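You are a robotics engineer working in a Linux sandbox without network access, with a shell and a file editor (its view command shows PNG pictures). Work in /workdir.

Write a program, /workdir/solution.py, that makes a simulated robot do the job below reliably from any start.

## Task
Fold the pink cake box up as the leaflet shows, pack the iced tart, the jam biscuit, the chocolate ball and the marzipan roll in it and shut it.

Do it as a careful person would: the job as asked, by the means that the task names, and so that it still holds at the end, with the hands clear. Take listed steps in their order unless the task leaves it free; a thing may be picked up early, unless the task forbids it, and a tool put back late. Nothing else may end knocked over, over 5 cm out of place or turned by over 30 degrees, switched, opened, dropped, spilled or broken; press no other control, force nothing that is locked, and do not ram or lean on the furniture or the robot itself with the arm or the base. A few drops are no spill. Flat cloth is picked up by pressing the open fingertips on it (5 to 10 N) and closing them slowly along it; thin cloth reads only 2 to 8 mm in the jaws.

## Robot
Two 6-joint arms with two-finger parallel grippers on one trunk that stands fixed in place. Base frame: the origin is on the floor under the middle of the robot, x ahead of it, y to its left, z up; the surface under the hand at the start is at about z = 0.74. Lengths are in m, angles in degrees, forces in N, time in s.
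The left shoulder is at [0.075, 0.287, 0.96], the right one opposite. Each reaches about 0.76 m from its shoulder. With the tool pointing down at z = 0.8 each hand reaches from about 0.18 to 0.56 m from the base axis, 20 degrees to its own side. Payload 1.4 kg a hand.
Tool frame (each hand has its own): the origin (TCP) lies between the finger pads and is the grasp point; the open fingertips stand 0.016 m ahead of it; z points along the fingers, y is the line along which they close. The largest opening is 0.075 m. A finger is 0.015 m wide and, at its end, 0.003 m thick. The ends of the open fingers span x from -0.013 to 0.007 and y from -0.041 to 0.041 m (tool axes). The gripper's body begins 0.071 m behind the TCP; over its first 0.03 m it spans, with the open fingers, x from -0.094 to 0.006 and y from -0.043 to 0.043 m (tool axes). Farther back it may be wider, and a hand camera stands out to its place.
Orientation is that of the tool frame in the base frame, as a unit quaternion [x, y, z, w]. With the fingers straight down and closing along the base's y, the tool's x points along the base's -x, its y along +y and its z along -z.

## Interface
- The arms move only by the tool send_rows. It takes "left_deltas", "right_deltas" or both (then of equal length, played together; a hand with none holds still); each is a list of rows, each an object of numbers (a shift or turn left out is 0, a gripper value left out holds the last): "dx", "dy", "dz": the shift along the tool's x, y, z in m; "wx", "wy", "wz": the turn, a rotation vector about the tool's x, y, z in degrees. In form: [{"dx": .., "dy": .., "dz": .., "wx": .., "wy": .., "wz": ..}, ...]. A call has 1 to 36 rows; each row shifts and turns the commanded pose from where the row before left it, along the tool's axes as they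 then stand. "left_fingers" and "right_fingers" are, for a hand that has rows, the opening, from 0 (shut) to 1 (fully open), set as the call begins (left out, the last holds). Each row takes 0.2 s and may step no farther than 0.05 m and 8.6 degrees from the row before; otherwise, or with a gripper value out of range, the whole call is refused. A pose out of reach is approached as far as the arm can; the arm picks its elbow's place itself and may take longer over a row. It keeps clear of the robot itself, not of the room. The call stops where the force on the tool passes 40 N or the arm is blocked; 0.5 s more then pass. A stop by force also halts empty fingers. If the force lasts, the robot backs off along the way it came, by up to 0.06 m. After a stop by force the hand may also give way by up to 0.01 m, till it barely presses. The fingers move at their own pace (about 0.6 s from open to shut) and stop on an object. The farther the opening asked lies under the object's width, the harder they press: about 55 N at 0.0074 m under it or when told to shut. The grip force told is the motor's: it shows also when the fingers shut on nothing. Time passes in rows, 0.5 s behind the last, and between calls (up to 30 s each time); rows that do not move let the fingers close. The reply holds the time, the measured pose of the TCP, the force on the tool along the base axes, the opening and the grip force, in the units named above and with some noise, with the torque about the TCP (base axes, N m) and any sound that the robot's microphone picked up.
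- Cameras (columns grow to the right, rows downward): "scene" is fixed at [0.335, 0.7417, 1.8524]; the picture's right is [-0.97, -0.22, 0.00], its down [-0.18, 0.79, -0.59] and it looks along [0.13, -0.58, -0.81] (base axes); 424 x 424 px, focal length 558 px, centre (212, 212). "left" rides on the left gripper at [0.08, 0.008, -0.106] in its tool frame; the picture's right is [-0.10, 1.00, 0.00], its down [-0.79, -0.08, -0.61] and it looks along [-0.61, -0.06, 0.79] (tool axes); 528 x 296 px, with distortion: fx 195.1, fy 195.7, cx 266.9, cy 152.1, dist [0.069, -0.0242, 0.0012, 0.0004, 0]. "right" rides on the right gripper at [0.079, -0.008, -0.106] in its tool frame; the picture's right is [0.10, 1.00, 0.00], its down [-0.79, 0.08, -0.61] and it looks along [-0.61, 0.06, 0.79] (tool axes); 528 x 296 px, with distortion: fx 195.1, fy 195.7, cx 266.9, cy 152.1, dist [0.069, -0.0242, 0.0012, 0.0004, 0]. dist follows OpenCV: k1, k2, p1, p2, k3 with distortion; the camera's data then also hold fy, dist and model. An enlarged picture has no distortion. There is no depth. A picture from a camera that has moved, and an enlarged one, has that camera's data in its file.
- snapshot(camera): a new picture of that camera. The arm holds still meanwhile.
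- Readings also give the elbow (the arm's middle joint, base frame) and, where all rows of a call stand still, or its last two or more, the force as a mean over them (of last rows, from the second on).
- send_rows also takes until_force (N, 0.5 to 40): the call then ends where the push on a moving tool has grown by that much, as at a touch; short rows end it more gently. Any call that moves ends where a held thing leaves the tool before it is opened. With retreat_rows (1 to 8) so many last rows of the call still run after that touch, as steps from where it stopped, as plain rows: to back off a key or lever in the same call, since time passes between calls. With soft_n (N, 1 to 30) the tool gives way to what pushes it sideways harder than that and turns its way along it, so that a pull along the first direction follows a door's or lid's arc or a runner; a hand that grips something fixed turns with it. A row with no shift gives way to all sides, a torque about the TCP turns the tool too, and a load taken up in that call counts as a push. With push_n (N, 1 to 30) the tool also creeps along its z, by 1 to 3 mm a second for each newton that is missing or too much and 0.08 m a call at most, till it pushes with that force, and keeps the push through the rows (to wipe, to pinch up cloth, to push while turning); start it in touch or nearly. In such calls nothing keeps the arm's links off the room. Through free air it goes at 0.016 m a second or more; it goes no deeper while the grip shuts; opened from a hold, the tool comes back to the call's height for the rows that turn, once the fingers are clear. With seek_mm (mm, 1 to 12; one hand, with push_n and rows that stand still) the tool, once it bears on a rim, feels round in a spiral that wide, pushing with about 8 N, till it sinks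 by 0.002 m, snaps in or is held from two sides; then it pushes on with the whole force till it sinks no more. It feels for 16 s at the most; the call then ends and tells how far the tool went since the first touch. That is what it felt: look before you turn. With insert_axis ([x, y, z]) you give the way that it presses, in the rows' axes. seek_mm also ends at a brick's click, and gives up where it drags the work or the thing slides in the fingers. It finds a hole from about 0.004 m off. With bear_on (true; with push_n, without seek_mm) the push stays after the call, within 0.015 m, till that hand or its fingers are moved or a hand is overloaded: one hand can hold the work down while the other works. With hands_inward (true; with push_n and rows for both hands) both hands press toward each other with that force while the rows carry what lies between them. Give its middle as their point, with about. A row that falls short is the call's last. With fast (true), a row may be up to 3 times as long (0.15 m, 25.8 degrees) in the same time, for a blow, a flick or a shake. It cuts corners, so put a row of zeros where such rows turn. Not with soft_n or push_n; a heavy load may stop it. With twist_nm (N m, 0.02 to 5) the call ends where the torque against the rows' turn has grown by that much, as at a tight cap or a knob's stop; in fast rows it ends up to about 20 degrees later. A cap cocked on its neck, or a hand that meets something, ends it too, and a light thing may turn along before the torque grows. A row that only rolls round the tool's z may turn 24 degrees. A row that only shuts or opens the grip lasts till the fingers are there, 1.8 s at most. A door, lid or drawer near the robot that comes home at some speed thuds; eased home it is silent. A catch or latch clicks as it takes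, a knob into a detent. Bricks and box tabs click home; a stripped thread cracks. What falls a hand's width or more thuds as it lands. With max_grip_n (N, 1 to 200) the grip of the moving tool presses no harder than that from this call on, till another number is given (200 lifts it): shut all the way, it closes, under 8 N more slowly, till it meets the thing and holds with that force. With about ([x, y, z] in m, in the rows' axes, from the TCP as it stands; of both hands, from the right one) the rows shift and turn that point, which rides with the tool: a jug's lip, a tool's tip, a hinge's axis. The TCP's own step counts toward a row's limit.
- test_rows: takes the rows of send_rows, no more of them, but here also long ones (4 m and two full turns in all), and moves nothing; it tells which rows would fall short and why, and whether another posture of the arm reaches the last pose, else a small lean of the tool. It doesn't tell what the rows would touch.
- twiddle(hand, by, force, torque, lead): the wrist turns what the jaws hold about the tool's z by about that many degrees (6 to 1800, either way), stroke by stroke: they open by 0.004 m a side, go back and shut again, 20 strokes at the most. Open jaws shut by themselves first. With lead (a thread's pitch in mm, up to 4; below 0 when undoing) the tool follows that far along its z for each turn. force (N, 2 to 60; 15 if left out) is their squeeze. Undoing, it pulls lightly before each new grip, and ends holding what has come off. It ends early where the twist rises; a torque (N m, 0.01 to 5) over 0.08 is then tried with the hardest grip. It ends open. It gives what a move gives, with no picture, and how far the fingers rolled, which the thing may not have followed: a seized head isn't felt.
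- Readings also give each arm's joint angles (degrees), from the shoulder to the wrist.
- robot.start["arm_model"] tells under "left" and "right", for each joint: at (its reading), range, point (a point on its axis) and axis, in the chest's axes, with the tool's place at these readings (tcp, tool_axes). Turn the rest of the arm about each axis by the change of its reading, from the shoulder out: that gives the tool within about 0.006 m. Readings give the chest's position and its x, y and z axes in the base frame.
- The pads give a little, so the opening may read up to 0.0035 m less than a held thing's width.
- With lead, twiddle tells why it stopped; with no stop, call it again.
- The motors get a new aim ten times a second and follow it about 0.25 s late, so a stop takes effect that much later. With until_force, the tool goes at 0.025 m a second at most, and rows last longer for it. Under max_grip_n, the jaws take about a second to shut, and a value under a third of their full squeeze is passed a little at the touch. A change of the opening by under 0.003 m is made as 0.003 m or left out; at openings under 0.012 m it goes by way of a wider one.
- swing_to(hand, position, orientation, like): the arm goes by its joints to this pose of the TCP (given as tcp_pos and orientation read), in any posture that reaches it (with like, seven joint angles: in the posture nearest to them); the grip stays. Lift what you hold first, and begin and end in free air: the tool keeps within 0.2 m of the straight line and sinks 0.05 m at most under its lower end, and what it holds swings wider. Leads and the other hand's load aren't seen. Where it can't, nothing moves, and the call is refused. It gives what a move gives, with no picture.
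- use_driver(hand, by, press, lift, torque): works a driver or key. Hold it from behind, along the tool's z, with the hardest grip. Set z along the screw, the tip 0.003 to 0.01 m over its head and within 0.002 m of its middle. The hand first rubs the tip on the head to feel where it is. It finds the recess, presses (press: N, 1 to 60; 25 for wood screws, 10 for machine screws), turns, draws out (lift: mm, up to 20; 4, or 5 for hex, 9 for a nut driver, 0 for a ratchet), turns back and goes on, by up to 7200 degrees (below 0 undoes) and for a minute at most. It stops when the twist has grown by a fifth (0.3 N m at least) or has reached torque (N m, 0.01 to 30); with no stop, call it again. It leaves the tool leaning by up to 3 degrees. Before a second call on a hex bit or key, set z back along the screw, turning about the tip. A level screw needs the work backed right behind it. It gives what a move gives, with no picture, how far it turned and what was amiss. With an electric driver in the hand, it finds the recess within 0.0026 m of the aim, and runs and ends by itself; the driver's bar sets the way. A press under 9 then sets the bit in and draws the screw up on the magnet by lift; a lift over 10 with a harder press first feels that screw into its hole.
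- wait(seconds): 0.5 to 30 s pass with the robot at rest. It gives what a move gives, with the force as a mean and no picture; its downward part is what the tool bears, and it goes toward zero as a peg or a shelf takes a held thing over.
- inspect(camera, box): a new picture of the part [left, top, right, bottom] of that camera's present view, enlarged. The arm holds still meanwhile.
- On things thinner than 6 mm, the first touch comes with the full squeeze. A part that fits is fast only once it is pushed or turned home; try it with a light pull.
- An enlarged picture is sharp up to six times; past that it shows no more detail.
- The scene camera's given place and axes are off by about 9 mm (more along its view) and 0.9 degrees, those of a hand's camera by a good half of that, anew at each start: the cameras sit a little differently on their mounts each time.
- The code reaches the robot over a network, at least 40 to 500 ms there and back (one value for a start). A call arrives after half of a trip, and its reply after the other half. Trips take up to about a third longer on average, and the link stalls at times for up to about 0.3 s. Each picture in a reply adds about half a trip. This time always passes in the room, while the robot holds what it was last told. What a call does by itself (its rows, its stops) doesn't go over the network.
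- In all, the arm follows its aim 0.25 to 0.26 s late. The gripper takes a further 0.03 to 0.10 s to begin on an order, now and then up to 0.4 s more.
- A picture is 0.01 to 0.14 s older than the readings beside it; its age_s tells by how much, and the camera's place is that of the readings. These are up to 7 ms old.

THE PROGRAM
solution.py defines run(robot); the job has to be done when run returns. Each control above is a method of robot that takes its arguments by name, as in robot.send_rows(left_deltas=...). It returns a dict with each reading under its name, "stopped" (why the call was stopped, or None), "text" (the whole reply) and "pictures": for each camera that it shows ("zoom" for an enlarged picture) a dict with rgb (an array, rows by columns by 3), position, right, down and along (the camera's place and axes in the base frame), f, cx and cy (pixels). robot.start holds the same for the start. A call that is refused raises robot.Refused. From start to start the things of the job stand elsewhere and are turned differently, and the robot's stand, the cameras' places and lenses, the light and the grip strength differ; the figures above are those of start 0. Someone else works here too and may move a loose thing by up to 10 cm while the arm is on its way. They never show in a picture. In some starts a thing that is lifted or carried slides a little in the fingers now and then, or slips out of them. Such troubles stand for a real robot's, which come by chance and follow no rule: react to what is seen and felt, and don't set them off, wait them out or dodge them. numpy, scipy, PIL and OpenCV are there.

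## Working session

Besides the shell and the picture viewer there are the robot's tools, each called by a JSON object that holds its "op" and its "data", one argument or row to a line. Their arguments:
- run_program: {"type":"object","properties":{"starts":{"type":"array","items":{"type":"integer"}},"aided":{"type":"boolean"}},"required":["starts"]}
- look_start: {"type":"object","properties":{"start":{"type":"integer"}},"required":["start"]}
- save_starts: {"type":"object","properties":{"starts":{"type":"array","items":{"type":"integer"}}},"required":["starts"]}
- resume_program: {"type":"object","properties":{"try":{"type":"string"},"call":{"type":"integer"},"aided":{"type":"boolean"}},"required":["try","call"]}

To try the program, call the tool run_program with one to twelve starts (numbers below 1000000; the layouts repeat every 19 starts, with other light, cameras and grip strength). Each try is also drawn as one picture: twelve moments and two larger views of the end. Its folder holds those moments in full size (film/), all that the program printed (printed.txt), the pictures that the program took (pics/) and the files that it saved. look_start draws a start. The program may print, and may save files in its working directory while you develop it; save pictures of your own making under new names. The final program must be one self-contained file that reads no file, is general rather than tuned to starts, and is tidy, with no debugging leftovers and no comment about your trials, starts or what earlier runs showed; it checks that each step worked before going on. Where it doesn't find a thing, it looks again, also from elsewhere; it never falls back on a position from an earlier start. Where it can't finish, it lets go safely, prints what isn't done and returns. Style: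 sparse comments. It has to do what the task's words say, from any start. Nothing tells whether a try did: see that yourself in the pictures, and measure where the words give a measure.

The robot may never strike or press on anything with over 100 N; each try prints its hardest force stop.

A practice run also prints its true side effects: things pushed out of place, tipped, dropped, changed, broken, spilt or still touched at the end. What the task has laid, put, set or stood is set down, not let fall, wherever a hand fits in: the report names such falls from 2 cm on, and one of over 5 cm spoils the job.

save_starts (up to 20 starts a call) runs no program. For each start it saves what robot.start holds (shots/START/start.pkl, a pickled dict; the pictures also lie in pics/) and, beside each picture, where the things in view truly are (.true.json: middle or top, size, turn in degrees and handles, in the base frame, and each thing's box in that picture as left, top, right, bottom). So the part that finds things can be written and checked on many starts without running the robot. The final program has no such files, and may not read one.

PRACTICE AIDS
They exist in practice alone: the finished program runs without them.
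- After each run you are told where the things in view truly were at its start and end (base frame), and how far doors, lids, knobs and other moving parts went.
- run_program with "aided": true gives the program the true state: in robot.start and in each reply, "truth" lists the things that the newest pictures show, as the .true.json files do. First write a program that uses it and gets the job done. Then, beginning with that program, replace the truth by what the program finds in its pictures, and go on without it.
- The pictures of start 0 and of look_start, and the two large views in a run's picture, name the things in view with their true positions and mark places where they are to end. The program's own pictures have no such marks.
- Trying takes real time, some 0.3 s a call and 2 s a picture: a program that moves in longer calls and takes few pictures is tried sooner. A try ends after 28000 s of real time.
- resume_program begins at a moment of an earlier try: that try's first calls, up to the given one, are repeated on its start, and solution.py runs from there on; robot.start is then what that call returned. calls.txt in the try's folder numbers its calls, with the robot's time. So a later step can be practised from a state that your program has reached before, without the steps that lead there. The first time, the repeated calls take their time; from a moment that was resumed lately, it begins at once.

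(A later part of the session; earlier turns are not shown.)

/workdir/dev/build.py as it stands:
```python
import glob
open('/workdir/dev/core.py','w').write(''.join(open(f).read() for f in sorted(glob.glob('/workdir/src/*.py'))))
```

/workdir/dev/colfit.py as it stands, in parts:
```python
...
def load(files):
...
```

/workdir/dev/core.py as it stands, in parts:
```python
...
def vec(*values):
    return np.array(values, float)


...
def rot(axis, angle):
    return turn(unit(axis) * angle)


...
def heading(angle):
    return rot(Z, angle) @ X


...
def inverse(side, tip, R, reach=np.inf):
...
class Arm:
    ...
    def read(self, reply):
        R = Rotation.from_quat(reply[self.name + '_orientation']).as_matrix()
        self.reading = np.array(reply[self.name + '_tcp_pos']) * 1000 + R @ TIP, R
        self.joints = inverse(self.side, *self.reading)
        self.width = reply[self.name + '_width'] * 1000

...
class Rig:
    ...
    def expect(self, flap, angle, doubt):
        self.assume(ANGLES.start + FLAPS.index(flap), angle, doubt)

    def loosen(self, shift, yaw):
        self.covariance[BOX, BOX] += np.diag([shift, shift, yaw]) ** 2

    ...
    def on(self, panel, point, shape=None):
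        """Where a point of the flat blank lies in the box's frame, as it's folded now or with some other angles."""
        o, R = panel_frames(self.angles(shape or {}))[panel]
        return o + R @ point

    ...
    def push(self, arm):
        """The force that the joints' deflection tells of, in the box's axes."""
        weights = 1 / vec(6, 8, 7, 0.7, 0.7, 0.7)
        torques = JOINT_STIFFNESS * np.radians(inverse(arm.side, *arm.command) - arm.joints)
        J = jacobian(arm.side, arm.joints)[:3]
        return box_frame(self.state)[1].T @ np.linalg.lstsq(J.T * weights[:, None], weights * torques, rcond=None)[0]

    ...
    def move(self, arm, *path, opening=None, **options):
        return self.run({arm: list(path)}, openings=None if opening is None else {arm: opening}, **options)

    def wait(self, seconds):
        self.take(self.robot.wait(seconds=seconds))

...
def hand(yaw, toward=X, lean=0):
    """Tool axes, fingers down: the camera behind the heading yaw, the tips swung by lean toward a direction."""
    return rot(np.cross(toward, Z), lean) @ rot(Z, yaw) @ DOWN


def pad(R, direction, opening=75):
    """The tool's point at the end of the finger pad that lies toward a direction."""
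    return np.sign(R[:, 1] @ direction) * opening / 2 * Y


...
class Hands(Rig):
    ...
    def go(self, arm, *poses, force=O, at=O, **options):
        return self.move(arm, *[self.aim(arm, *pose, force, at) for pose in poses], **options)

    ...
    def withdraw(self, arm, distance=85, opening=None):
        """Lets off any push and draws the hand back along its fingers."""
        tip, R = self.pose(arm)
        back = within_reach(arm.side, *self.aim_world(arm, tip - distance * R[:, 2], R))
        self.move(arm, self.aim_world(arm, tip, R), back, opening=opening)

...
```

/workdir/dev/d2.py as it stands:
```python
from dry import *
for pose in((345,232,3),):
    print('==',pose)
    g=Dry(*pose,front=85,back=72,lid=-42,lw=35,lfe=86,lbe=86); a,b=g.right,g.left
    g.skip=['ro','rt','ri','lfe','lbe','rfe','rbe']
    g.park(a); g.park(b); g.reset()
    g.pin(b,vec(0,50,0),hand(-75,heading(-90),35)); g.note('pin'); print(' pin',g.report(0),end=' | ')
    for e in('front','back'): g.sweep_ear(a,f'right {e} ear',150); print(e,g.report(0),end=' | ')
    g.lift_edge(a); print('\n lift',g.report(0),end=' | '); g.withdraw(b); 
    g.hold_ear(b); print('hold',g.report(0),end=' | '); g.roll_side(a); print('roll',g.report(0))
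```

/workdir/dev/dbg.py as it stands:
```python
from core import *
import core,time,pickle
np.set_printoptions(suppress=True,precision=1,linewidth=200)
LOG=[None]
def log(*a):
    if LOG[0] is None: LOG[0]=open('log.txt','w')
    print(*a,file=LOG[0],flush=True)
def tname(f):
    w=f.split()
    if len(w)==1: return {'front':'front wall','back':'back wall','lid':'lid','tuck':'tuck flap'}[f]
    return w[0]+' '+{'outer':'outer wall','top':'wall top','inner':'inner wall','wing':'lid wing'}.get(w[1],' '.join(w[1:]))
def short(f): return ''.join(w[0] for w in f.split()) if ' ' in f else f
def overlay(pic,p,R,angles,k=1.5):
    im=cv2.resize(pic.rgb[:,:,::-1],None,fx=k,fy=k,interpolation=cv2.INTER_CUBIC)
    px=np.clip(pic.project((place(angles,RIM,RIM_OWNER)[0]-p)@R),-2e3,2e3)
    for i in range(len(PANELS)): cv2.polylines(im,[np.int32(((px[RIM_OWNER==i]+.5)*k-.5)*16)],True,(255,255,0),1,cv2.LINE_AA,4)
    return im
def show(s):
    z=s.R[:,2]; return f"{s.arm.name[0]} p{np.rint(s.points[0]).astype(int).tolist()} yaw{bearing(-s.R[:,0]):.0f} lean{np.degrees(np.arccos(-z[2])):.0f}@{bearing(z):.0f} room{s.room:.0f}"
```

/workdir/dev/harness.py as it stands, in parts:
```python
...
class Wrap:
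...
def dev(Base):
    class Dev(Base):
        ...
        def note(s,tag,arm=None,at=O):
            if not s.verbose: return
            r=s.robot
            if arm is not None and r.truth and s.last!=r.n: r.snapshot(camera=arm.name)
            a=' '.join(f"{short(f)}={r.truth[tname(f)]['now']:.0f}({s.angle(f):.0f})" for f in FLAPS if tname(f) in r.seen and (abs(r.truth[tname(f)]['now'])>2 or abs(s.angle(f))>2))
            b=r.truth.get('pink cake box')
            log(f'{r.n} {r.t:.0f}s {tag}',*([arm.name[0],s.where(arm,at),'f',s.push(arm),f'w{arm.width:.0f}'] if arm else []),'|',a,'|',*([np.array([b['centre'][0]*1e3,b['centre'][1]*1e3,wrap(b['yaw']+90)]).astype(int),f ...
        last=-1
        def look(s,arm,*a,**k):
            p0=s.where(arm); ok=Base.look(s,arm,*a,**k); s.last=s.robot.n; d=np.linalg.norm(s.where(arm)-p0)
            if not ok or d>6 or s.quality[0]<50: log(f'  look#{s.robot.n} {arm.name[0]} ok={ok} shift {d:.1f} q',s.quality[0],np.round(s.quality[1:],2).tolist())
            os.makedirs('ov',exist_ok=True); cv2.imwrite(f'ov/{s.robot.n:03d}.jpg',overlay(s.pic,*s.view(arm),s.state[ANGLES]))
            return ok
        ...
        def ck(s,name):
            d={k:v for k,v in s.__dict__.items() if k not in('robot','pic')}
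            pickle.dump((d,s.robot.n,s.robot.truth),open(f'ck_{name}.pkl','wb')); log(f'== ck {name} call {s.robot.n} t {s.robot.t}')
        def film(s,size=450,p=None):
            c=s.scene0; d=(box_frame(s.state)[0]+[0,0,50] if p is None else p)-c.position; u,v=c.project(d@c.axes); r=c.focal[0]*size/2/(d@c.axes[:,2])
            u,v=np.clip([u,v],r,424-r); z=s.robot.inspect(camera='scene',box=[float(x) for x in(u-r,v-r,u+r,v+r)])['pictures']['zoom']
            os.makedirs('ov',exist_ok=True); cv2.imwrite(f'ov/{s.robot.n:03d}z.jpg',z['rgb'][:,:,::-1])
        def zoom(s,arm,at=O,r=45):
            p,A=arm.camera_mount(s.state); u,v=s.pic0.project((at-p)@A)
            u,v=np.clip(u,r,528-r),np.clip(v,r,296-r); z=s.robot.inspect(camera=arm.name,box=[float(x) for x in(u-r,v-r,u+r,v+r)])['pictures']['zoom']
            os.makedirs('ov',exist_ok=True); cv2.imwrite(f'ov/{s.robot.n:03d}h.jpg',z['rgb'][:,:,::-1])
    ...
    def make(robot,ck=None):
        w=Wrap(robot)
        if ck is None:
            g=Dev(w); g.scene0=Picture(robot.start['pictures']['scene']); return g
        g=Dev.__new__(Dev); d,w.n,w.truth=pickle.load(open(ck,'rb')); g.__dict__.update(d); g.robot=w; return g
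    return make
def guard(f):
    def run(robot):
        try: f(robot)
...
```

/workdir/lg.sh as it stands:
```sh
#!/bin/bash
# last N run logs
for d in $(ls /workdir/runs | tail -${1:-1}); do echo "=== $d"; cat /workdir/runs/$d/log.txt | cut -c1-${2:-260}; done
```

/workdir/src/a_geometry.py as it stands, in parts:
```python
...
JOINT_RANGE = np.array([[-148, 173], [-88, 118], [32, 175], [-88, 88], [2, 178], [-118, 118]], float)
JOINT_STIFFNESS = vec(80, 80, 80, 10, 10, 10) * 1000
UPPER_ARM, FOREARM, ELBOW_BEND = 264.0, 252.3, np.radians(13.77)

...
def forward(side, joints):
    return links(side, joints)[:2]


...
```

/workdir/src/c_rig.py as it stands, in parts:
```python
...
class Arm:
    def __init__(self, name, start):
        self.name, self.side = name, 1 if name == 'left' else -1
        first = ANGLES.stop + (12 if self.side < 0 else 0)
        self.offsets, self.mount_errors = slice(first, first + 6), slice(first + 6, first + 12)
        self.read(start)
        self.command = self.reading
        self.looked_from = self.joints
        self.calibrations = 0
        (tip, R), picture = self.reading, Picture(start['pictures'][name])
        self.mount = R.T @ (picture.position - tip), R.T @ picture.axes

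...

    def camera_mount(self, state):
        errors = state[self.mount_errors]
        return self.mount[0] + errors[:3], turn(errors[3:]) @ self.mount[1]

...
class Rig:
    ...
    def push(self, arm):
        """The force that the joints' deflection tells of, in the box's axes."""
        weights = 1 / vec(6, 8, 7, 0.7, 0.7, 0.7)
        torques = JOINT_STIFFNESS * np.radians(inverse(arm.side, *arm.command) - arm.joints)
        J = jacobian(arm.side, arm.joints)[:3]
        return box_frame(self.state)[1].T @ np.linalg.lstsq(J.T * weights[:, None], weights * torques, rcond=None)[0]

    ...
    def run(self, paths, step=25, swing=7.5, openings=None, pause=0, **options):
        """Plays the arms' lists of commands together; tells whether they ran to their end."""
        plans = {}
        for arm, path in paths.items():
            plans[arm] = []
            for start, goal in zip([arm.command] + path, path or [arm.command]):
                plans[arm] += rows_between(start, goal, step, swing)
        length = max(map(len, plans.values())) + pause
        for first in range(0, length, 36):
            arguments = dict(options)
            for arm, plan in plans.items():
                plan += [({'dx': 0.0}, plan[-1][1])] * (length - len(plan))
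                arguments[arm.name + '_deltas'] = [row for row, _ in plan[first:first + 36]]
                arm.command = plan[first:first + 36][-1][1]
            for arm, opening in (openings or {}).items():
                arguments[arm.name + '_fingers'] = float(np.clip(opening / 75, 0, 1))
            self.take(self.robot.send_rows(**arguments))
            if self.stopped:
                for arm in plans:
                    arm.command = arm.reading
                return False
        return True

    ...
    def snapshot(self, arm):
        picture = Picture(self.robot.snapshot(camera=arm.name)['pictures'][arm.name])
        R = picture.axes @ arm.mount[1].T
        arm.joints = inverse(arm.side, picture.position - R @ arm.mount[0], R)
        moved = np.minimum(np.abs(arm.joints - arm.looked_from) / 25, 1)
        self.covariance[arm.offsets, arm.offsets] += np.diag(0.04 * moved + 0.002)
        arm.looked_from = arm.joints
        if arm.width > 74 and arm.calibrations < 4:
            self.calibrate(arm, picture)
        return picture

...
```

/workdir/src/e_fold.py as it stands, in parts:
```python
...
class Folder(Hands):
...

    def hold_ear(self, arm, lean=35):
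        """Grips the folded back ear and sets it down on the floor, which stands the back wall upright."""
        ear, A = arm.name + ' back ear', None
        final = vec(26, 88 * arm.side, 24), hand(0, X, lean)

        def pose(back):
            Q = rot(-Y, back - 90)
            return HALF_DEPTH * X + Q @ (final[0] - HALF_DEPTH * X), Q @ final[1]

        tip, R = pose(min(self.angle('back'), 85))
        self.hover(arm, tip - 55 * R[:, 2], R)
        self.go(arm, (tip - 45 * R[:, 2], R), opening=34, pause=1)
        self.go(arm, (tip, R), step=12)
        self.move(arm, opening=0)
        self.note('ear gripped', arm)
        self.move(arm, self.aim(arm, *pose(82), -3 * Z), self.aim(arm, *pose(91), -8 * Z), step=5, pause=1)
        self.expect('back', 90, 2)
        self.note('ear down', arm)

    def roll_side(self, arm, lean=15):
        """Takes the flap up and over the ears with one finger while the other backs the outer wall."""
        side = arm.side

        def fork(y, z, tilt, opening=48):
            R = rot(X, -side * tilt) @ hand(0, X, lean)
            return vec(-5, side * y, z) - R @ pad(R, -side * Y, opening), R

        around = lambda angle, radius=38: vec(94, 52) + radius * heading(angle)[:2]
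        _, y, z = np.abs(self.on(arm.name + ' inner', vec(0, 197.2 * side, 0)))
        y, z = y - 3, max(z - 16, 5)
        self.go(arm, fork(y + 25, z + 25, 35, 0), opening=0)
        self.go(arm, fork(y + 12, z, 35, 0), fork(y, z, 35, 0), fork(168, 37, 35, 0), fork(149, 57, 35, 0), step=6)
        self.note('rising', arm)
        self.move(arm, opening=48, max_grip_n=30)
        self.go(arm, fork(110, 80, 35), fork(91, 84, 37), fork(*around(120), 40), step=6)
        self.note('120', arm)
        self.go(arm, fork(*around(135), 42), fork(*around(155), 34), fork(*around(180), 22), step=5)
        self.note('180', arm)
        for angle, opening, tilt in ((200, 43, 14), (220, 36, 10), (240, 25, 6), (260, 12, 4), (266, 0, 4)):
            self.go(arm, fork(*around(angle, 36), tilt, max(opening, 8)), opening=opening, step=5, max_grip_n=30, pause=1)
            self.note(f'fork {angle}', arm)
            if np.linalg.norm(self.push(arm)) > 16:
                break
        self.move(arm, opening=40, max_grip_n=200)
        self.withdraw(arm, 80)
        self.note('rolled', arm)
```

```bash
cd /workdir; python3 - <<'E'
s=open('src/e_fold.py').read()
b=s.index("    def hold_ear"); c=s.index("    def roll_side")
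s=s[:b]+'''    def raise_side(self, arm):
        """Takes the outer wall up with a pad under the inner one and holds it till its crease has set."""
        side, name = arm.side, arm.name
        R = rot(X, -35 * side) @ hand(0, X, 10)
        at = pad(R, side * Y, 56)
        aim = lambda y, z, force=O: self.aim(arm, vec(0, y * side, z), R, force, at)

        def arc(angle, force=1.5):
            y, z, _ = vec(91, 0, 0) + 69 * heading(angle)
            return aim(y, z, force * rot(X, side * angle) @ Z)

        _, y, z = np.abs(self.on(name + ' inner', vec(0, 197.2 * side, 0)))
        low = max(z - 26, 4)
        y -= 0.7 * (z - low)
        self.move(arm, aim(y + 32, low + 25), aim(y + 16, low), opening=56, step=12)
        self.note('before', arm, at)
        self.move(arm, aim(y, low), *map(arc, (16, 30)), step=5)
        self.note('under', arm, at)
        self.move(arm, *map(arc, (45, 60, 75, 88, 97)), step=7)
        self.note('up', arm, at)
        self.wait(6)
        self.move(arm, arc(75, 0), arc(50, 0), aim(175, 60), aim(205, 80))
        for part, angle, doubt in (('outer', 47, 6), ('top', 31, 5), ('inner', 7, 3)):
            self.expect(f'{name} {part}', angle, doubt)
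        self.look(arm)
        self.note('rest', arm, at)

'''+s[b:c]+'''    def roll_side(self, arm, lean=15):
        """Takes the flap over the ears with one finger while the other backs the outer wall."""
        side = arm.side

        def fork(y, z, tilt, opening=48):
            R = rot(X, -side * tilt) @ hand(0, X, lean)
            return vec(-5, side * y, z) - R @ pad(R, -side * Y, opening), R

        around = lambda angle, radius=39: vec(94, 52) + radius * heading(angle)[:2]
        self.go(arm, fork(170, 100, 30), fork(160, 72, 30), opening=48)
        self.note('behind', arm)
        self.go(arm, fork(138, 74, 30), fork(110, 86, 35), fork(*around(115), 40), step=8)
        self.note('115', arm)
        self.go(arm, fork(*around(135), 42), fork(*around(155), 34), fork(*around(180), 22), step=5)
        self.note('180', arm)
        for angle, opening, tilt in ((200, 44, 14), (220, 37, 10), (240, 25, 6), (260, 12, 4), (266, 0, 4)):
            self.go(arm, fork(*around(angle, 37), tilt, max(opening, 8)), opening=opening, step=5, max_grip_n=30, pause=1)
            self.note(f'fork {angle}', arm)
            if np.linalg.norm(self.push(arm)) > 16:
                break
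        self.move(arm, opening=40, max_grip_n=200)
        self.withdraw(arm, 80)
        self.note('rolled', arm)
'''
open('src/e_fold.py','w').write(s)
s=open('dev/harness.py').read()
s=s.replace("f'w{arm.width:.0f}']","f'w{arm.width:.0f}',*(['e',inverse(arm.side,*arm.command)-arm.joints] if s.errs else [])]").replace("        last=-1\n","        last=-1; errs=False\n")
open('dev/harness.py','w').write(s)
E
python3 dev/build.py; sed -i "s/g.withdraw(b); /g.expect('right top',33,1); g.raise_side(a); print('raise',g.report(0),end=' | '); g.withdraw(b); /" dev/d2.py; (cd dev; python3 d2.py 2>/dev/null)
cat > solution.py <<'E'
import sys; sys.path.insert(0,'/workdir/dev')
from harness import *
@guard
def run(robot):
    g=dev(Folder)(robot,'/workdir/runs/039_start0/ck_lifted.pkl'); L,R=g.left,g.right; g.errs=True
    g.raise_side(R)
    g.withdraw(L); g.hold_ear(L); g.ck('held')
    g.roll_side(R); g.film(300); g.ck('rolled')
E
```

```text
== (345, 232, 3)
 pin lJ4:15 q3:127 b78 gap199 front:19 | front rJ4:17 q3:105 b48 gap14 front:15 | back rJ3:31 q3:108 b99 gap23 rw:9 | 
 lift rJ4:11 q3:87 b74 gap72 rw:4 | raise rJ3:51 q3:110 b64 gap46 rw:48 | hold lJ4:18 q3:154 b37 gap163 lw:10 | roll rJ3:27 q3:113 b33 gap49 rw:17
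```

{"op": "resume_program", "data": {
  "try": "039_start0",
  "call": 217,
  "aided": true
}}

```text
start 0: the program ran to its end; ended at 418 s after 38 calls; force stops 0; side effects: cakebox left back ear is still touched; picture: runs/041_start0/film.png
truly, at the start (base frame, m): pink cake box middle [0.407, 0.15, 0.741], turned -84.0 degrees; iced tart middle [0.486, -0.153, 0.756], turned -41.0 degrees; pink cake box inside top [0.411, 0.15, 0.742], turned -84.0 degrees; jam biscuit middle [0.558, -0.216, 0.756], turned -41.0 degrees; chocolate ball middle [0.407, -0.244, 0.759], turned -41.0 degrees; marzipan roll middle [0.48, -0.307, 0.756], turned -35.0 degrees; cake sheet middle [0.483, -0.23, 0.744], turned -41.0 degrees; pink cake box front wall middle [0.323, 0.141, 0.741], turned to 0.0 degrees (shut 90.0, open 0.0); pink cake box right front ear middle [0.337, 0.028, 0.741], turned to -0.0 degrees (shut 90.0, open 0.0); pink cake box left front ear middle [0.312, 0.254, 0.741], turned to -0.0 degrees (shut 90.0, open 0.0); pink cake box right inner wall middle [0.426, -0.022, 0.741], turned to 0.0 degrees (shut 90.0, open 0.0); pink cake box right outer wall middle [0.42, 0.034, 0.741], turned to -0.0 degrees (shut 90.0, open 0.0); pink cake box right wall top middle [0.423, 0.005, 0.741], turned to 0.0 degrees (shut 90.0, open 0.0); pink cake box left outer wall middle [0.394, 0.266, 0.741], turned to -0.0 degrees (shut 90.0, open 0.0); pink cake box left wall top middle [0.391, 0.294, 0.741], turned to 0.0 degrees (shut 90.0, open 0.0); pink cake box back wall middle [0.491, 0.159, 0.741], turned to -0.0 degrees (shut 90.0, open 0.0)
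truly, at the end (base frame, m): pink cake box middle [0.36, 0.234, 0.741], turned -91.0 degrees; iced tart middle [0.486, -0.153, 0.756], turned -41.0 degrees; pink cake box inside top [0.364, 0.234, 0.742], turned -91.0 degrees; jam biscuit middle [0.558, -0.216, 0.756], turned -41.0 degrees; chocolate ball middle [0.407, -0.244, 0.759], turned -41.0 degrees; marzipan roll middle [0.48, -0.307, 0.756], turned -35.0 degrees; pink cake box left back ear middle [0.395, 0.32, 0.766], turned to 94.7 degrees (shut 90.0, open 0.0); pink cake box right inner wall middle [0.357, 0.132, 0.801], turned to 48.6 degrees (shut 90.0, open 0.0); pink cake box left outer wall middle [0.362, 0.351, 0.741], turned to 0.1 degrees (shut 90.0, open 0.0); pink cake box left front ear middle [0.326, 0.325, 0.768], turned to 86.5 degrees (shut 90.0, open 0.0); pink cake box right wall top middle [0.357, 0.111, 0.784], turned to 45.3 degrees (shut 90.0, open 0.0); pink cake box left wall top middle [0.363, 0.38, 0.741], turned to 0.6 degrees (shut 90.0, open 0.0); pink cake box right front ear middle [0.322, 0.145, 0.768], turned to 85.1 degrees (shut 90.0, open 0.0); pink cake box right outer wall middle [0.357, 0.127, 0.761], turned to 50.5 degrees (shut 90.0, open 0.0); pink cake box right back ear middle [0.391, 0.144, 0.766], turned to 88.0 degrees (shut 90.0, open 0.0); pink cake box back wall middle [0.419, 0.233, 0.767], turned to 88.0 degrees (shut 90.0, open 0.0)
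truly, parts that move: pink cake box front wall turns from 90 (shut) to 0 (open) degrees: 0 at the start, 0 to 82.4 on the way, 81.4 at the end; pink cake box right front ear turns from 90 (shut) to 0 (open) degrees: -0 at the start, -1 to 144.3 on the way, 85.1 at the end; pink cake box left front ear turns from 90 (shut) to 0 (open) degrees: -0 at the start, -0 to 86.9 on the way, 86.5 at the end; pink cake box right inner wall turns from 90 (shut) to 0 (open) degrees: 0 at the start, -0.1 to 91.9 on the way, 48.6 at the end; pink cake box right outer wall turns from 90 (shut) to 0 (open) degrees: -0 at the start, -0 to 89.2 on the way, 50.5 at the end; pink cake box right wall top turns from 90 (shut) to 0 (open) degrees: 0 at the start, 0 to 81.5 on the way, 45.3 at the end; pink cake box left outer wall turns from 90 (shut) to 0 (open) degrees: -0 at the start, -0 to 0.1 on the way, 0.1 at the end; pink cake box left wall top turns from 90 (shut) to 0 (open) degrees: 0 at the start, 0 to 0.7 on the way, 0.6 at the end
```

```bash
cd /workdir; ./lg.sh 1 | sed 's/l[fb]e=[-0-9()]* //g; s/lw=[-0-9()]* //; s/front=[-0-9()]* //; s/ | \[.*//'
```

```text
=== 041_start0
219 368s before r [   2.1 -184.6    8.2] f [ 0.3  0.7 -0.5] w56 e [ 0.4 -0.7  0.7 -0.6  0.3  0.4] | back=64(67) rt=31(31) ri=8(7) rfe=85(86)
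221 372s under r [   6.6 -149.2   32.5] f [-0.2  0.3  1.5] w56 e [ 0.5 -1.5  0.7 -0.9 -0.8  0.5] | ro=13(2) rt=40(31) ri=10(7) rfe=85(86) rbe=88(86)
223 375s up r [  6.8 -78.3  73.3] f [-0.1  1.1 -1.3] w56 e [ 0.8 -0.1  0.2  0.1  0.1  0.4] | ro=77(2) rt=49(31) ri=13(7) rfe=87(86) rbe=88(86)
226 384s rest r [   3.8 -203.2   77.5] f [-0.2 -0.4  1. ] w56 e [ 0.1 -1.1  1.1 -0.2 -0.3 -0. ] | back=64(67) ro=42(45) rt=32(32) ri=8(8)
233 395s ear gripped l [38.4 90.8 31.2] f [-1.  -1.   3.2] w1 e [-0.  -0.4 -0.5  1.2 -0.9  0.2] | back=64(67) ro=42(45) rt=31(32) ri=8(8)
235 399s ear down l [25.1 89.6 20.8] f [-3.5 -0.5 -2.3] w1 e [-0.1  1.   1.1  6.3 -0.8 -0.9] | back=88(90) rt=31(32) ri=8(8)
== ck held call 235 t 398.8
237 400s behind r [  -0.1 -181.3   61.3] f [ 0.5  1.  -1.8] w48 e [ 0.6 -0.4  0.9 -0.4  0.6  0.5] | back=88(90) ro=42(45) rt=31(32) ri=8(8)
239 404s 115 r [  0.5 -98.5  69.4] f [ 0.2  1.3 -0.5] w48 e [ 0.6 -0.7  1.  -0.9 -0.2  0.3] | back=88(90) ro=74(45) rt=39(32) ri=9(8) rfe=86(86) rbe=88(87)
241 406s 180 r [  3.4 -70.6  51.7] f [ 0.4  0.4 -2.2] w48 e [ 0.5 -0.1  1.6  0.3  0.8  0. ] | back=88(90) ro=88(45) rt=68(32) ri=19(8) rfe=90(86) rbe=89(87)
243 408s fork 200 r [  4.5 -69.8  47.5] f [ 0.4  0.  -3. ] w44 e [ 0.4  0.4  1.6  0.8  0.9 -0.2] | back=88(90) ro=88(45) rt=76(32) ri=25(8) rfe=92(86) rbe=89(87)
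245 410s fork 220 r [  3.8 -72.4  35.8] f [ 0.5  0.  -2.8] w36 e [ 0.3 -0.2  2.4  0.3  0.9 -0.2] | back=88(90) ro=88(45) rt=75(32) ri=55(8) rfe=89(86) rbe=89(87)
247 411s fork 240 r [  4.3 -75.   31.4] f [ 0.2 -0.9 -2.6] w26 e [ 0.4  0.5  1.3  1.4  1.2 -0.1] | back=88(90) ro=88(45) rt=80(32) ri=69(8) rfe=89(86) rbe=89(87)
249 413s fork 260 r [  5.3 -78.5  26.5] f [ 0.2 -1.3 -2.1] w12 e [ 0.4  0.2  1.6  1.8  1.3 -0.3] | back=88(90) ro=89(45) rt=82(32) ri=89(8) rfe=90(86) rbe=90(87)
251 414s fork 266 r [  5.5 -78.8  26.2] f [ 0.2 -1.1 -2.3] w10 e [ 0.3 -0.1  2.2  1.5  1.2 -0.5] | back=88(90) ro=89(45) rt=80(32) ri=92(8) rfe=89(86) rbe=90(87)
254 417s rolled r [-14.6 -93.4  94.5] f [0.  0.1 0.6] w40 e [ 0.5 -1.2  1.2 -0.3  0.1  0.4] | back=88(90) ro=50(45) rt=45(32) ri=49(8) rfe=85(86) rbe=88(87)
== ck rolled call 255 t 417.0
```

```bash
cd /workdir; python3 - <<'E'
s=open('src/c_rig.py').read()
s=s.replace("""        self.command = self.reading
        self.looked_from""","""        self.command = self.sent = self.reading
        self.sag, self.drag = np.zeros(6), np.zeros(6)
        self.looked_from""")
s=s.replace("""    def camera_mount(self, state):""","""    def lead(self, pose):
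        \"\"\"Takes a pose as the next command; returns what to send so that sag and friction are made up for.\"\"\"
        joints = inverse(self.side, *pose, REACH)
        self.drag = np.clip(self.drag + (joints - inverse(self.side, *self.command, REACH)) / 2, -JOINT_DRAG, JOINT_DRAG)
        self.command = pose
        return forward(self.side, np.clip(joints + self.sag + self.drag, JOINT_RANGE[:, 0] + 1, JOINT_RANGE[:, 1] - 1))

    def strain(self):
        return inverse(self.side, *self.sent) - self.joints - self.sag - self.drag

    def camera_mount(self, state):""")
s=s.replace("np.radians(inverse(arm.side, *arm.command) - arm.joints)","np.radians(arm.strain())")
s=s.replace("""            plans[arm] = []
            for start, goal in zip([arm.command] + path, path or [arm.command]):""","""            plans[arm], path = [], [arm.lead(pose) for pose in path]
            for start, goal in zip([arm.sent] + path, path or [arm.sent]):""")
s=s.replace("arm.command = plan[first:first + 36][-1][1]","arm.sent = plan[first:first + 36][-1][1]")
s=s.replace("arm.command = arm.reading\n                return False","arm.command = arm.sent = arm.reading\n                return False")
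s=s.replace("""        arm.looked_from = arm.joints
        if arm.width""","""        arm.looked_from = arm.joints
        if not self.stopped:
            arm.sag = np.clip(arm.sag + arm.strain(), -2, 2)
        if arm.width""")
open('src/c_rig.py','w').write(s)
s=open('src/a_geometry.py').read()
s=s.replace("UPPER_ARM, FOREARM, ELBOW_BEND = 264.0, 252.3, np.radians(13.77)","JOINT_DRAG = vec(0.1, 0.35, 0.28, 0.17, 0.17, 0.17)\nUPPER_ARM, FOREARM, ELBOW_BEND, REACH = 264.0, 252.3, np.radians(13.77), 507.0")
open('src/a_geometry.py','w').write(s)
s=open('dev/harness.py').read()
s=s.replace("inverse(arm.side,*arm.command)-arm.joints","arm.strain()")
s=s.replace("g.robot=w; return g","g.robot=w\n        for a in g.arms:\n            if not hasattr(a,'sent'): a.sent=a.command; a.sag=np.zeros(6); a.drag=np.zeros(6)\n        return g")
open('dev/harness.py','w').write(s)
s=open('src/e_fold.py').read()
s=s.replace("""        self.move(arm, opening=40, max_grip_n=200)
        self.withdraw(arm, 80)""","""        self.move(arm, opening=0, max_grip_n=200)
        self.note('hard', arm)
        if not self.clicked:
            self.move(arm, opening=16)
            self.go(arm, (vec(-5, 88 * side, 7), hand(0, X, lean)), step=5)
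            self.move(arm, opening=0)
            self.note('low', arm)
            self.zoom(arm, r=110)
        self.move(arm, opening=40)
        self.withdraw(arm, 80)""")
open('src/e_fold.py','w').write(s)
E
python3 dev/build.py
cat > solution.py <<'E'
import sys; sys.path.insert(0,'/workdir/dev')
from harness import *
@guard
def run(robot):
    g=dev(Folder)(robot,'/workdir/runs/041_start0/ck_held.pkl'); L,R=g.left,g.right; g.errs=True
    g.look(R)
    g.roll_side(R); g.film(300); g.ck('rolled')
E
```

```text
(no output)
```

{"op": "resume_program", "data": {
  "try": "041_start0",
  "call": 235,
  "aided": true
}}

```text
start 0: the program ran to its end; ended at 424 s after 28 calls; force stops 0; side effects: cakebox left back ear is still touched; picture: runs/042_start0/film.png
truly, at the start (base frame, m): pink cake box middle [0.407, 0.15, 0.741], turned -84.0 degrees; iced tart middle [0.486, -0.153, 0.756], turned -41.0 degrees; pink cake box inside top [0.411, 0.15, 0.742], turned -84.0 degrees; jam biscuit middle [0.558, -0.216, 0.756], turned -41.0 degrees; chocolate ball middle [0.407, -0.244, 0.759], turned -41.0 degrees; marzipan roll middle [0.48, -0.307, 0.756], turned -35.0 degrees; cake sheet middle [0.483, -0.23, 0.744], turned -41.0 degrees; pink cake box front wall middle [0.323, 0.141, 0.741], turned to 0.0 degrees (shut 90.0, open 0.0); pink cake box right front ear middle [0.337, 0.028, 0.741], turned to -0.0 degrees (shut 90.0, open 0.0); pink cake box left front ear middle [0.312, 0.254, 0.741], turned to -0.0 degrees (shut 90.0, open 0.0); pink cake box right inner wall middle [0.426, -0.022, 0.741], turned to 0.0 degrees (shut 90.0, open 0.0); pink cake box right outer wall middle [0.42, 0.034, 0.741], turned to -0.0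 degrees (shut 90.0, open 0.0); pink cake box right wall top middle [0.423, 0.005, 0.741], turned to 0.0 degrees (shut 90.0, open 0.0); pink cake box left outer wall middle [0.394, 0.266, 0.741], turned to -0.0 degrees (shut 90.0, open 0.0); pink cake box left wall top middle [0.391, 0.294, 0.741], turned to 0.0 degrees (shut 90.0, open 0.0); pink cake box back wall middle [0.491, 0.159, 0.741], turned to -0.0 degrees (shut 90.0, open 0.0)
truly, at the end (base frame, m): pink cake box middle [0.36, 0.233, 0.741], turned -91.0 degrees; iced tart middle [0.486, -0.153, 0.756], turned -41.0 degrees; pink cake box inside top [0.364, 0.233, 0.742], turned -91.0 degrees; jam biscuit middle [0.558, -0.216, 0.756], turned -41.0 degrees; chocolate ball middle [0.407, -0.244, 0.759], turned -41.0 degrees; marzipan roll middle [0.48, -0.307, 0.756], turned -35.0 degrees; pink cake box left back ear middle [0.395, 0.319, 0.766], turned to 94.0 degrees (shut 90.0, open 0.0); pink cake box left outer wall middle [0.362, 0.35, 0.741], turned to 0.1 degrees (shut 90.0, open 0.0); pink cake box left front ear middle [0.326, 0.324, 0.768], turned to 86.4 degrees (shut 90.0, open 0.0); pink cake box right inner wall middle [0.359, 0.134, 0.795], turned to 57.3 degrees (shut 90.0, open 0.0); pink cake box left wall top middle [0.363, 0.378, 0.741], turned to 0.6 degrees (shut 90.0, open 0.0); pink cake box right wall top middle [0.359, 0.11, 0.784], turned to 50.9 degrees (shut 90.0, open 0.0); pink cake box right front ear middle [0.324, 0.143, 0.768], turned to 85.1 degrees (shut 90.0, open 0.0); pink cake box right outer wall middle [0.359, 0.126, 0.761], turned to 50.7 degrees (shut 90.0, open 0.0); pink cake box left inner wall middle [0.363, 0.406, 0.741], turned to 0.0 degrees (shut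 90.0, open 0.0); pink cake box back wall middle [0.42, 0.232, 0.767], turned to 88.0 degrees (shut 90.0, open 0.0)
truly, parts that move: pink cake box front wall turns from 90 (shut) to 0 (open) degrees: 0 at the start, 0 to 83.1 on the way, 83.1 at the end; pink cake box right front ear turns from 90 (shut) to 0 (open) degrees: -0 at the start, -0 to 102.3 on the way, 85.1 at the end; pink cake box left front ear turns from 90 (shut) to 0 (open) degrees: -0 at the start, -0 to 86.8 on the way, 86.4 at the end; pink cake box right inner wall turns from 90 (shut) to 0 (open) degrees: 0 at the start, 0 to 108.2 on the way, 57.3 at the end; pink cake box right outer wall turns from 90 (shut) to 0 (open) degrees: -0 at the start, -0 to 89.7 on the way, 50.7 at the end; pink cake box right wall top turns from 90 (shut) to 0 (open) degrees: 0 at the start, 0 to 93.3 on the way, 50.9 at the end; pink cake box left outer wall turns from 90 (shut) to 0 (open) degrees: -0 at the start, -0 to 0.1 on the way, 0.1 at the end; pink cake box left wall top turns from 90 (shut) to 0 (open) degrees: 0 at the start, 0 to 0.7 on the way, 0.6 at the end
```

```bash
cd /workdir; ./lg.sh 1 | sed 's/l[fb]e=[-0-9()]* //g; s/lw=[-0-9()]* //; s/([-0-9]*)//g; s/ | \[.*//'
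```

```text
=== 042_start0
238 401s behind r [  -7.7 -184.4   59.3] f [ 0.2  0.5 -0.7] w48 e [ 0.2  0.5 -0.8 -0.1  0.1  0.2] | front=81 back=88 ro=42 rt=31 ri=8 rbe=88
240 404s 115 r [ -3.5 -98.3  72.2] f [ 0.3  1.3 -1.2] w48 e [ 0.4  0.1  0.1 -0.5  0.2  0.1] | back=88 ro=72 rt=39 ri=10 rfe=86 rbe=88
242 407s 180 r [ -0.4 -72.4  51.7] f [ 0.3  0.2 -2.1] w48 e [0.3 0.5 0.4 0.6 0.7 0.1] | back=88 ro=82 rt=72 ri=18 rfe=88 rbe=89
244 408s fork 200 r [  0.9 -70.2  49.2] f [ 0.6 -0.2 -3.3] w44 e [0.3 1.1 0.6 1.2 1.4 0.3] | back=88 ro=83 rt=77 ri=21 rfe=95 rbe=89
246 410s fork 220 r [  0.7 -66.7  47.2] f [ 1.1  0.1 -5.1] w37 e [-0.1  1.3  1.7  0.8  1.7 -0.1] | back=88 ro=88 rt=71 ri=31 rfe=102 rbe=89
248 412s fork 240 r [  2.2 -77.2  31.3] f [ 0.6 -0.1 -3.3] w25 e [0.3 0.3 1.8 0.3 1.  0.2] | back=88 ro=89 rt=90 ri=62 rfe=89 rbe=89
250 413s fork 260 r [  2.  -78.4  27.4] f [ 0.6 -1.  -2.8] w13 e [ 0.2  0.3  1.8  1.1  1.6 -0.1] | back=88 ro=89 rt=93 ri=72 rfe=89 rbe=90
252 415s fork 266 r [  1.5 -78.7  27.1] f [ 0.5 -1.2 -2.5] w12 e [-0.   0.3  1.7  1.4  1.4 -0.5] | back=88 ro=89 rt=91 ri=76 rfe=89 rbe=90
254 416s hard r [  1.7 -78.8  27.4] f [ 0.6 -1.5 -2.4] w11 e [ 0.1  0.5  1.3  1.7  1.8 -0.5] | back=88 ro=89 rt=87 ri=81 rfe=89 rbe=90
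258 420s low r [  1.4 -79.9  18.3] f [ 0.4  0.3 -3.3] w6 e [ 0.1  0.1  2.3 -0.5  0.1 -0.7] | back=88 ro=90 rt=72 ri=108 rfe=90 rbe=90
262 423s rolled r [-19.7 -84.8  92.5] f [ 0.8  0.7 -1.6] w40 e [ 0.3 -1.1  2.4 -1.5  0.3  0. ] | back=88 ro=51 rt=51 ri=57 rfe=85 rbe=88
== ck rolled call 263 t 423.2
```

```bash
cd /workdir; python3 - <<'E'
import pickle,sys
sys.path.insert(0,'dev')
from dbg import *
d,n,t=pickle.load(open('runs/042_start0/ck_rolled.pkl','rb'))
print(t['right inner wall']); print(d['state'][:3]); print(list(t))
E
ls runs/042_start0/pics | tail -8 | tr '\n' ' '; python3 - <<'E'
import cv2,glob
a=cv2.imread(sorted(glob.glob('/workdir/runs/042_start0/ov/*h.jpg'))[-1]); print(a.shape)
fs=sorted(glob.glob('/workdir/runs/042_start0/pics/*right.png'))
ims=[cv2.resize(cv2.imread(f)[:200,140:400],None,fx=2,fy=2,interpolation=cv2.INTER_CUBIC) for f in fs[-4:-1]]
import numpy as np
cv2.imwrite('/workdir/tmp/m.jpg',np.hstack(ims))
E
```

```text
{'name': 'pink cake box right inner wall', 'centre': [0.359, 0.134, 0.795], 'handles': [[0.359, 0.151, 0.802]], 'moves': 'turns', 'axis': [-1.0, 0.01, 0.0], 'pivot': [0.359, 0.11, 0.786], 'now': 57.3, 'shut_open': [90.0, 0.0]}
[356.  229.    2.5]
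['pink cake box', 'iced tart', 'inside', 'jam biscuit', 'chocolate ball', 'marzipan roll', 'cake sheet', 'front wall', 'right front ear', 'left front ear', 'right inner wall', 'right outer wall', 'right wall top', 'left outer wall', 'left wall top', 'back wall', 'left inner wall', 'left back ear', 'left lid wing', 'lid', 'tuck flap', 'right lid wing', 'right back ear']
302_right.json 302_right.png 303_zoom.json 303_zoom.png 306_right.json 306_right.png 307_zoom.json 307_zoom.png (296, 528, 3)
```

View /workdir/tmp/m.jpg

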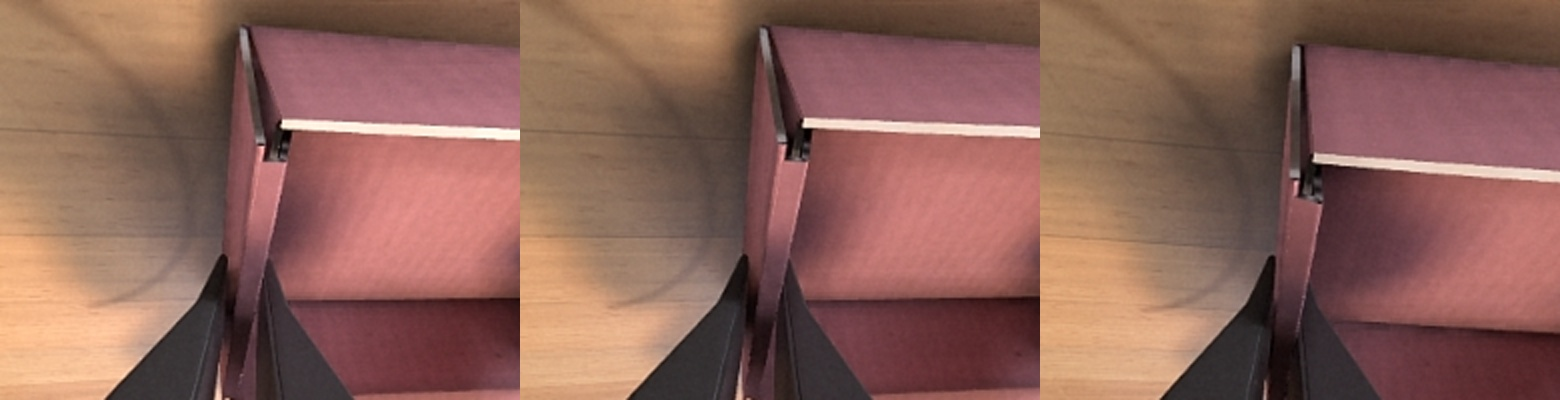

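```bash
cd /workdir; ls pics tmp | head -60 | tr '\n' ' '; python3 - <<'E'
import cv2,glob,numpy as np
fs=sorted(glob.glob('/workdir/runs/042_start0/pics/*right.png'))
a=cv2.resize(cv2.imread(fs[-1])[:200,140:400],None,fx=3,fy=3,interpolation=cv2.INTER_CUBIC)
b=cv2.imread(sorted(glob.glob('/workdir/runs/036_start0/ov/*h.jpg'))[0]); b=cv2.resize(b,None,fx=600/b.shape[0],fy=600/b.shape[0],interpolation=cv2.INTER_CUBIC)
cv2.imwrite('/workdir/tmp/m.jpg',np.hstack([a,b[:,300:]]))
E
```

```text
pics:  tmp: a.png b.png blank.png c.png cal.pkl m.jpg 
```

View /workdir/tmp/m.jpg

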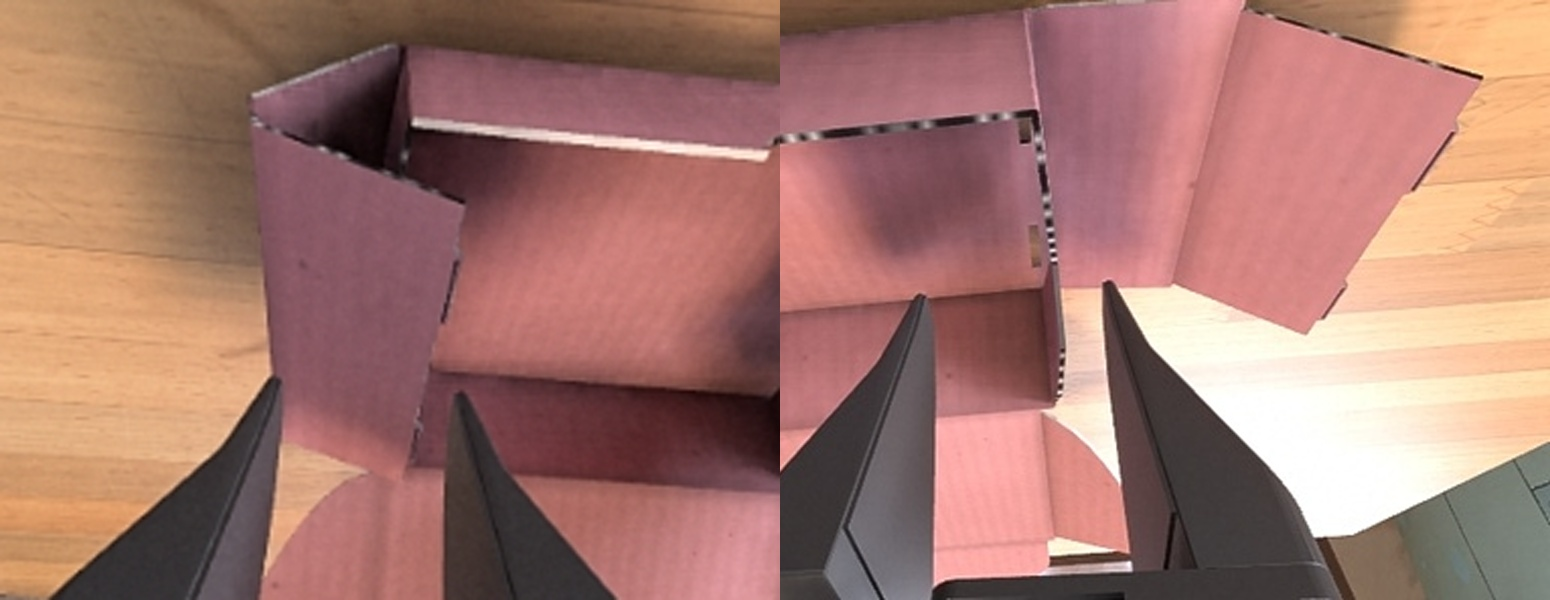

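```bash
cd /workdir; python3 - <<'E'
s=open('src/e_fold.py').read()
a=s.index("        for angle, opening, tilt in ((200")
s=s[:a]+'''        for angle, opening, tilt in ((200, 44, 14), (220, 37, 10), (240, 25, 6)):
            self.go(arm, fork(*around(angle, 37), tilt, opening), force=-2 * Z, opening=opening, step=5, max_grip_n=30, pause=1)
            self.note(f'fork {angle}', arm)
'''
open('src/e_fold.py','w').write(s)
E
python3 dev/build.py
cat > solution.py <<'E'
import sys; sys.path.insert(0,'/workdir/dev')
from harness import *
@guard
def run(robot):
    g=dev(Folder)(robot,'/workdir/runs/041_start0/ck_held.pkl'); L,R=g.left,g.right
    g.loosen(5,3); g.move(R,opening=75); g.look(R)
    g.roll_side(R); g.ck('240'); arm=R
    P=lambda z,v=87:(vec(-5,-v,z),hand(0,X,15))
    g.go(arm,P(6,85),force=-4*Z,opening=18,step=4,pause=1); g.note('down',arm)
    for f in(6,15,30):
        g.move(arm,opening=0 if f==6 else 1+f/10,max_grip_n=f,pause=3); g.note(f'sq{f}',arm)
    g.move(arm,opening=0,max_grip_n=200,pause=2); g.note('sq55',arm)
    g.go(arm,P(4),force=-14*Z,step=5,pause=2); g.note('press',arm)
    g.move(arm,opening=0,max_grip_n=6,pause=5); g.note('ease',arm)
    g.go(arm,P(6),step=5); g.move(arm,opening=13,max_grip_n=200); g.note('13',arm)
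    g.move(arm,opening=25); g.note('25',arm)
E
```

```text
(no output)
```

{"op": "resume_program", "data": {
  "try": "041_start0",
  "call": 235,
  "aided": true
}}

```text
start 0: the program ran to its end; ended at 438 s after 33 calls; force stops 0; side effects: cakebox is still touched; cakebox left back ear is still touched; cakebox right inner is still touched; picture: runs/043_start0/film.png
truly, at the start (base frame, m): pink cake box middle [0.407, 0.15, 0.741], turned -84.0 degrees; iced tart middle [0.486, -0.153, 0.756], turned -41.0 degrees; pink cake box inside top [0.411, 0.15, 0.742], turned -84.0 degrees; jam biscuit middle [0.558, -0.216, 0.756], turned -41.0 degrees; chocolate ball middle [0.407, -0.244, 0.759], turned -41.0 degrees; marzipan roll middle [0.48, -0.307, 0.756], turned -35.0 degrees; cake sheet middle [0.483, -0.23, 0.744], turned -41.0 degrees; pink cake box front wall middle [0.323, 0.141, 0.741], turned to 0.0 degrees (shut 90.0, open 0.0); pink cake box right front ear middle [0.337, 0.028, 0.741], turned to -0.0 degrees (shut 90.0, open 0.0); pink cake box left front ear middle [0.312, 0.254, 0.741], turned to -0.0 degrees (shut 90.0, open 0.0); pink cake box right inner wall middle [0.426, -0.022, 0.741], turned to 0.0 degrees (shut 90.0, open 0.0); pink cake box right outer wall middle [0.42, 0.034, 0.741], turned to -0.0 degrees (shut 90.0, open 0.0); pink cake box right wall top middle [0.423, 0.005, 0.741], turned to 0.0 degrees (shut 90.0, open 0.0); pink cake box left outer wall middle [0.394, 0.266, 0.741], turned to -0.0 degrees (shut 90.0, open 0.0); pink cake box left wall top middle [0.391, 0.294, 0.741], turned to 0.0 degrees (shut 90.0, open 0.0); pink cake box back wall middle [0.491, 0.159, 0.741], turned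 to -0.0 degrees (shut 90.0, open 0.0)
truly, at the end (base frame, m): pink cake box middle [0.359, 0.234, 0.741], turned -92.0 degrees; iced tart middle [0.486, -0.153, 0.756], turned -41.0 degrees; pink cake box inside top [0.363, 0.234, 0.742], turned -92.0 degrees; jam biscuit middle [0.558, -0.216, 0.756], turned -41.0 degrees; chocolate ball middle [0.407, -0.244, 0.759], turned -41.0 degrees; marzipan roll middle [0.48, -0.307, 0.756], turned -35.0 degrees; pink cake box right outer wall middle [0.357, 0.143, 0.767], turned to 89.1 degrees (shut 90.0, open 0.0); pink cake box right inner wall middle [0.357, 0.152, 0.77], turned to 98.3 degrees (shut 90.0, open 0.0); pink cake box left back ear middle [0.396, 0.32, 0.766], turned to 94.8 degrees (shut 90.0, open 0.0); pink cake box right front ear middle [0.322, 0.147, 0.768], turned to 89.4 degrees (shut 90.0, open 0.0); pink cake box right wall top middle [0.357, 0.145, 0.794], turned to 71.4 degrees (shut 90.0, open 0.0); pink cake box right back ear middle [0.391, 0.145, 0.766], turned to 89.5 degrees (shut 90.0, open 0.0); pink cake box left outer wall middle [0.363, 0.351, 0.741], turned to 0.1 degrees (shut 90.0, open 0.0); pink cake box left front ear middle [0.326, 0.325, 0.768], turned to 86.5 degrees (shut 90.0, open 0.0); pink cake box left wall top middle [0.363, 0.38, 0.741], turned to 0.6 degrees (shut 90.0, open 0.0); pink cake box back wall middle [0.419, 0.233, 0.767], turned to 88.1 degrees (shut 90.0, open 0.0)
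truly, parts that move: pink cake box front wall turns from 90 (shut) to 0 (open) degrees: 0 at the start, 0 to 84.2 on the way, 84.1 at the end; pink cake box right front ear turns from 90 (shut) to 0 (open) degrees: -0 at the start, -0 to 91.5 on the way, 89.4 at the end; pink cake box left front ear turns from 90 (shut) to 0 (open) degrees: -0 at the start, -0 to 86.5 on the way, 86.5 at the end; pink cake box right inner wall turns from 90 (shut) to 0 (open) degrees: 0 at the start, 0 to 107.7 on the way, 98.3 at the end; pink cake box right outer wall turns from 90 (shut) to 0 (open) degrees: -0 at the start, -0 to 89.8 on the way, 89.1 at the end; pink cake box right wall top turns from 90 (shut) to 0 (open) degrees: 0 at the start, 0 to 87.1 on the way, 71.4 at the end; pink cake box left outer wall turns from 90 (shut) to 0 (open) degrees: -0 at the start, -0 to 0.1 on the way, 0.1 at the end; pink cake box left wall top turns from 90 (shut) to 0 (open) degrees: 0 at the start, 0 to 0.6 on the way, 0.6 at the end
```

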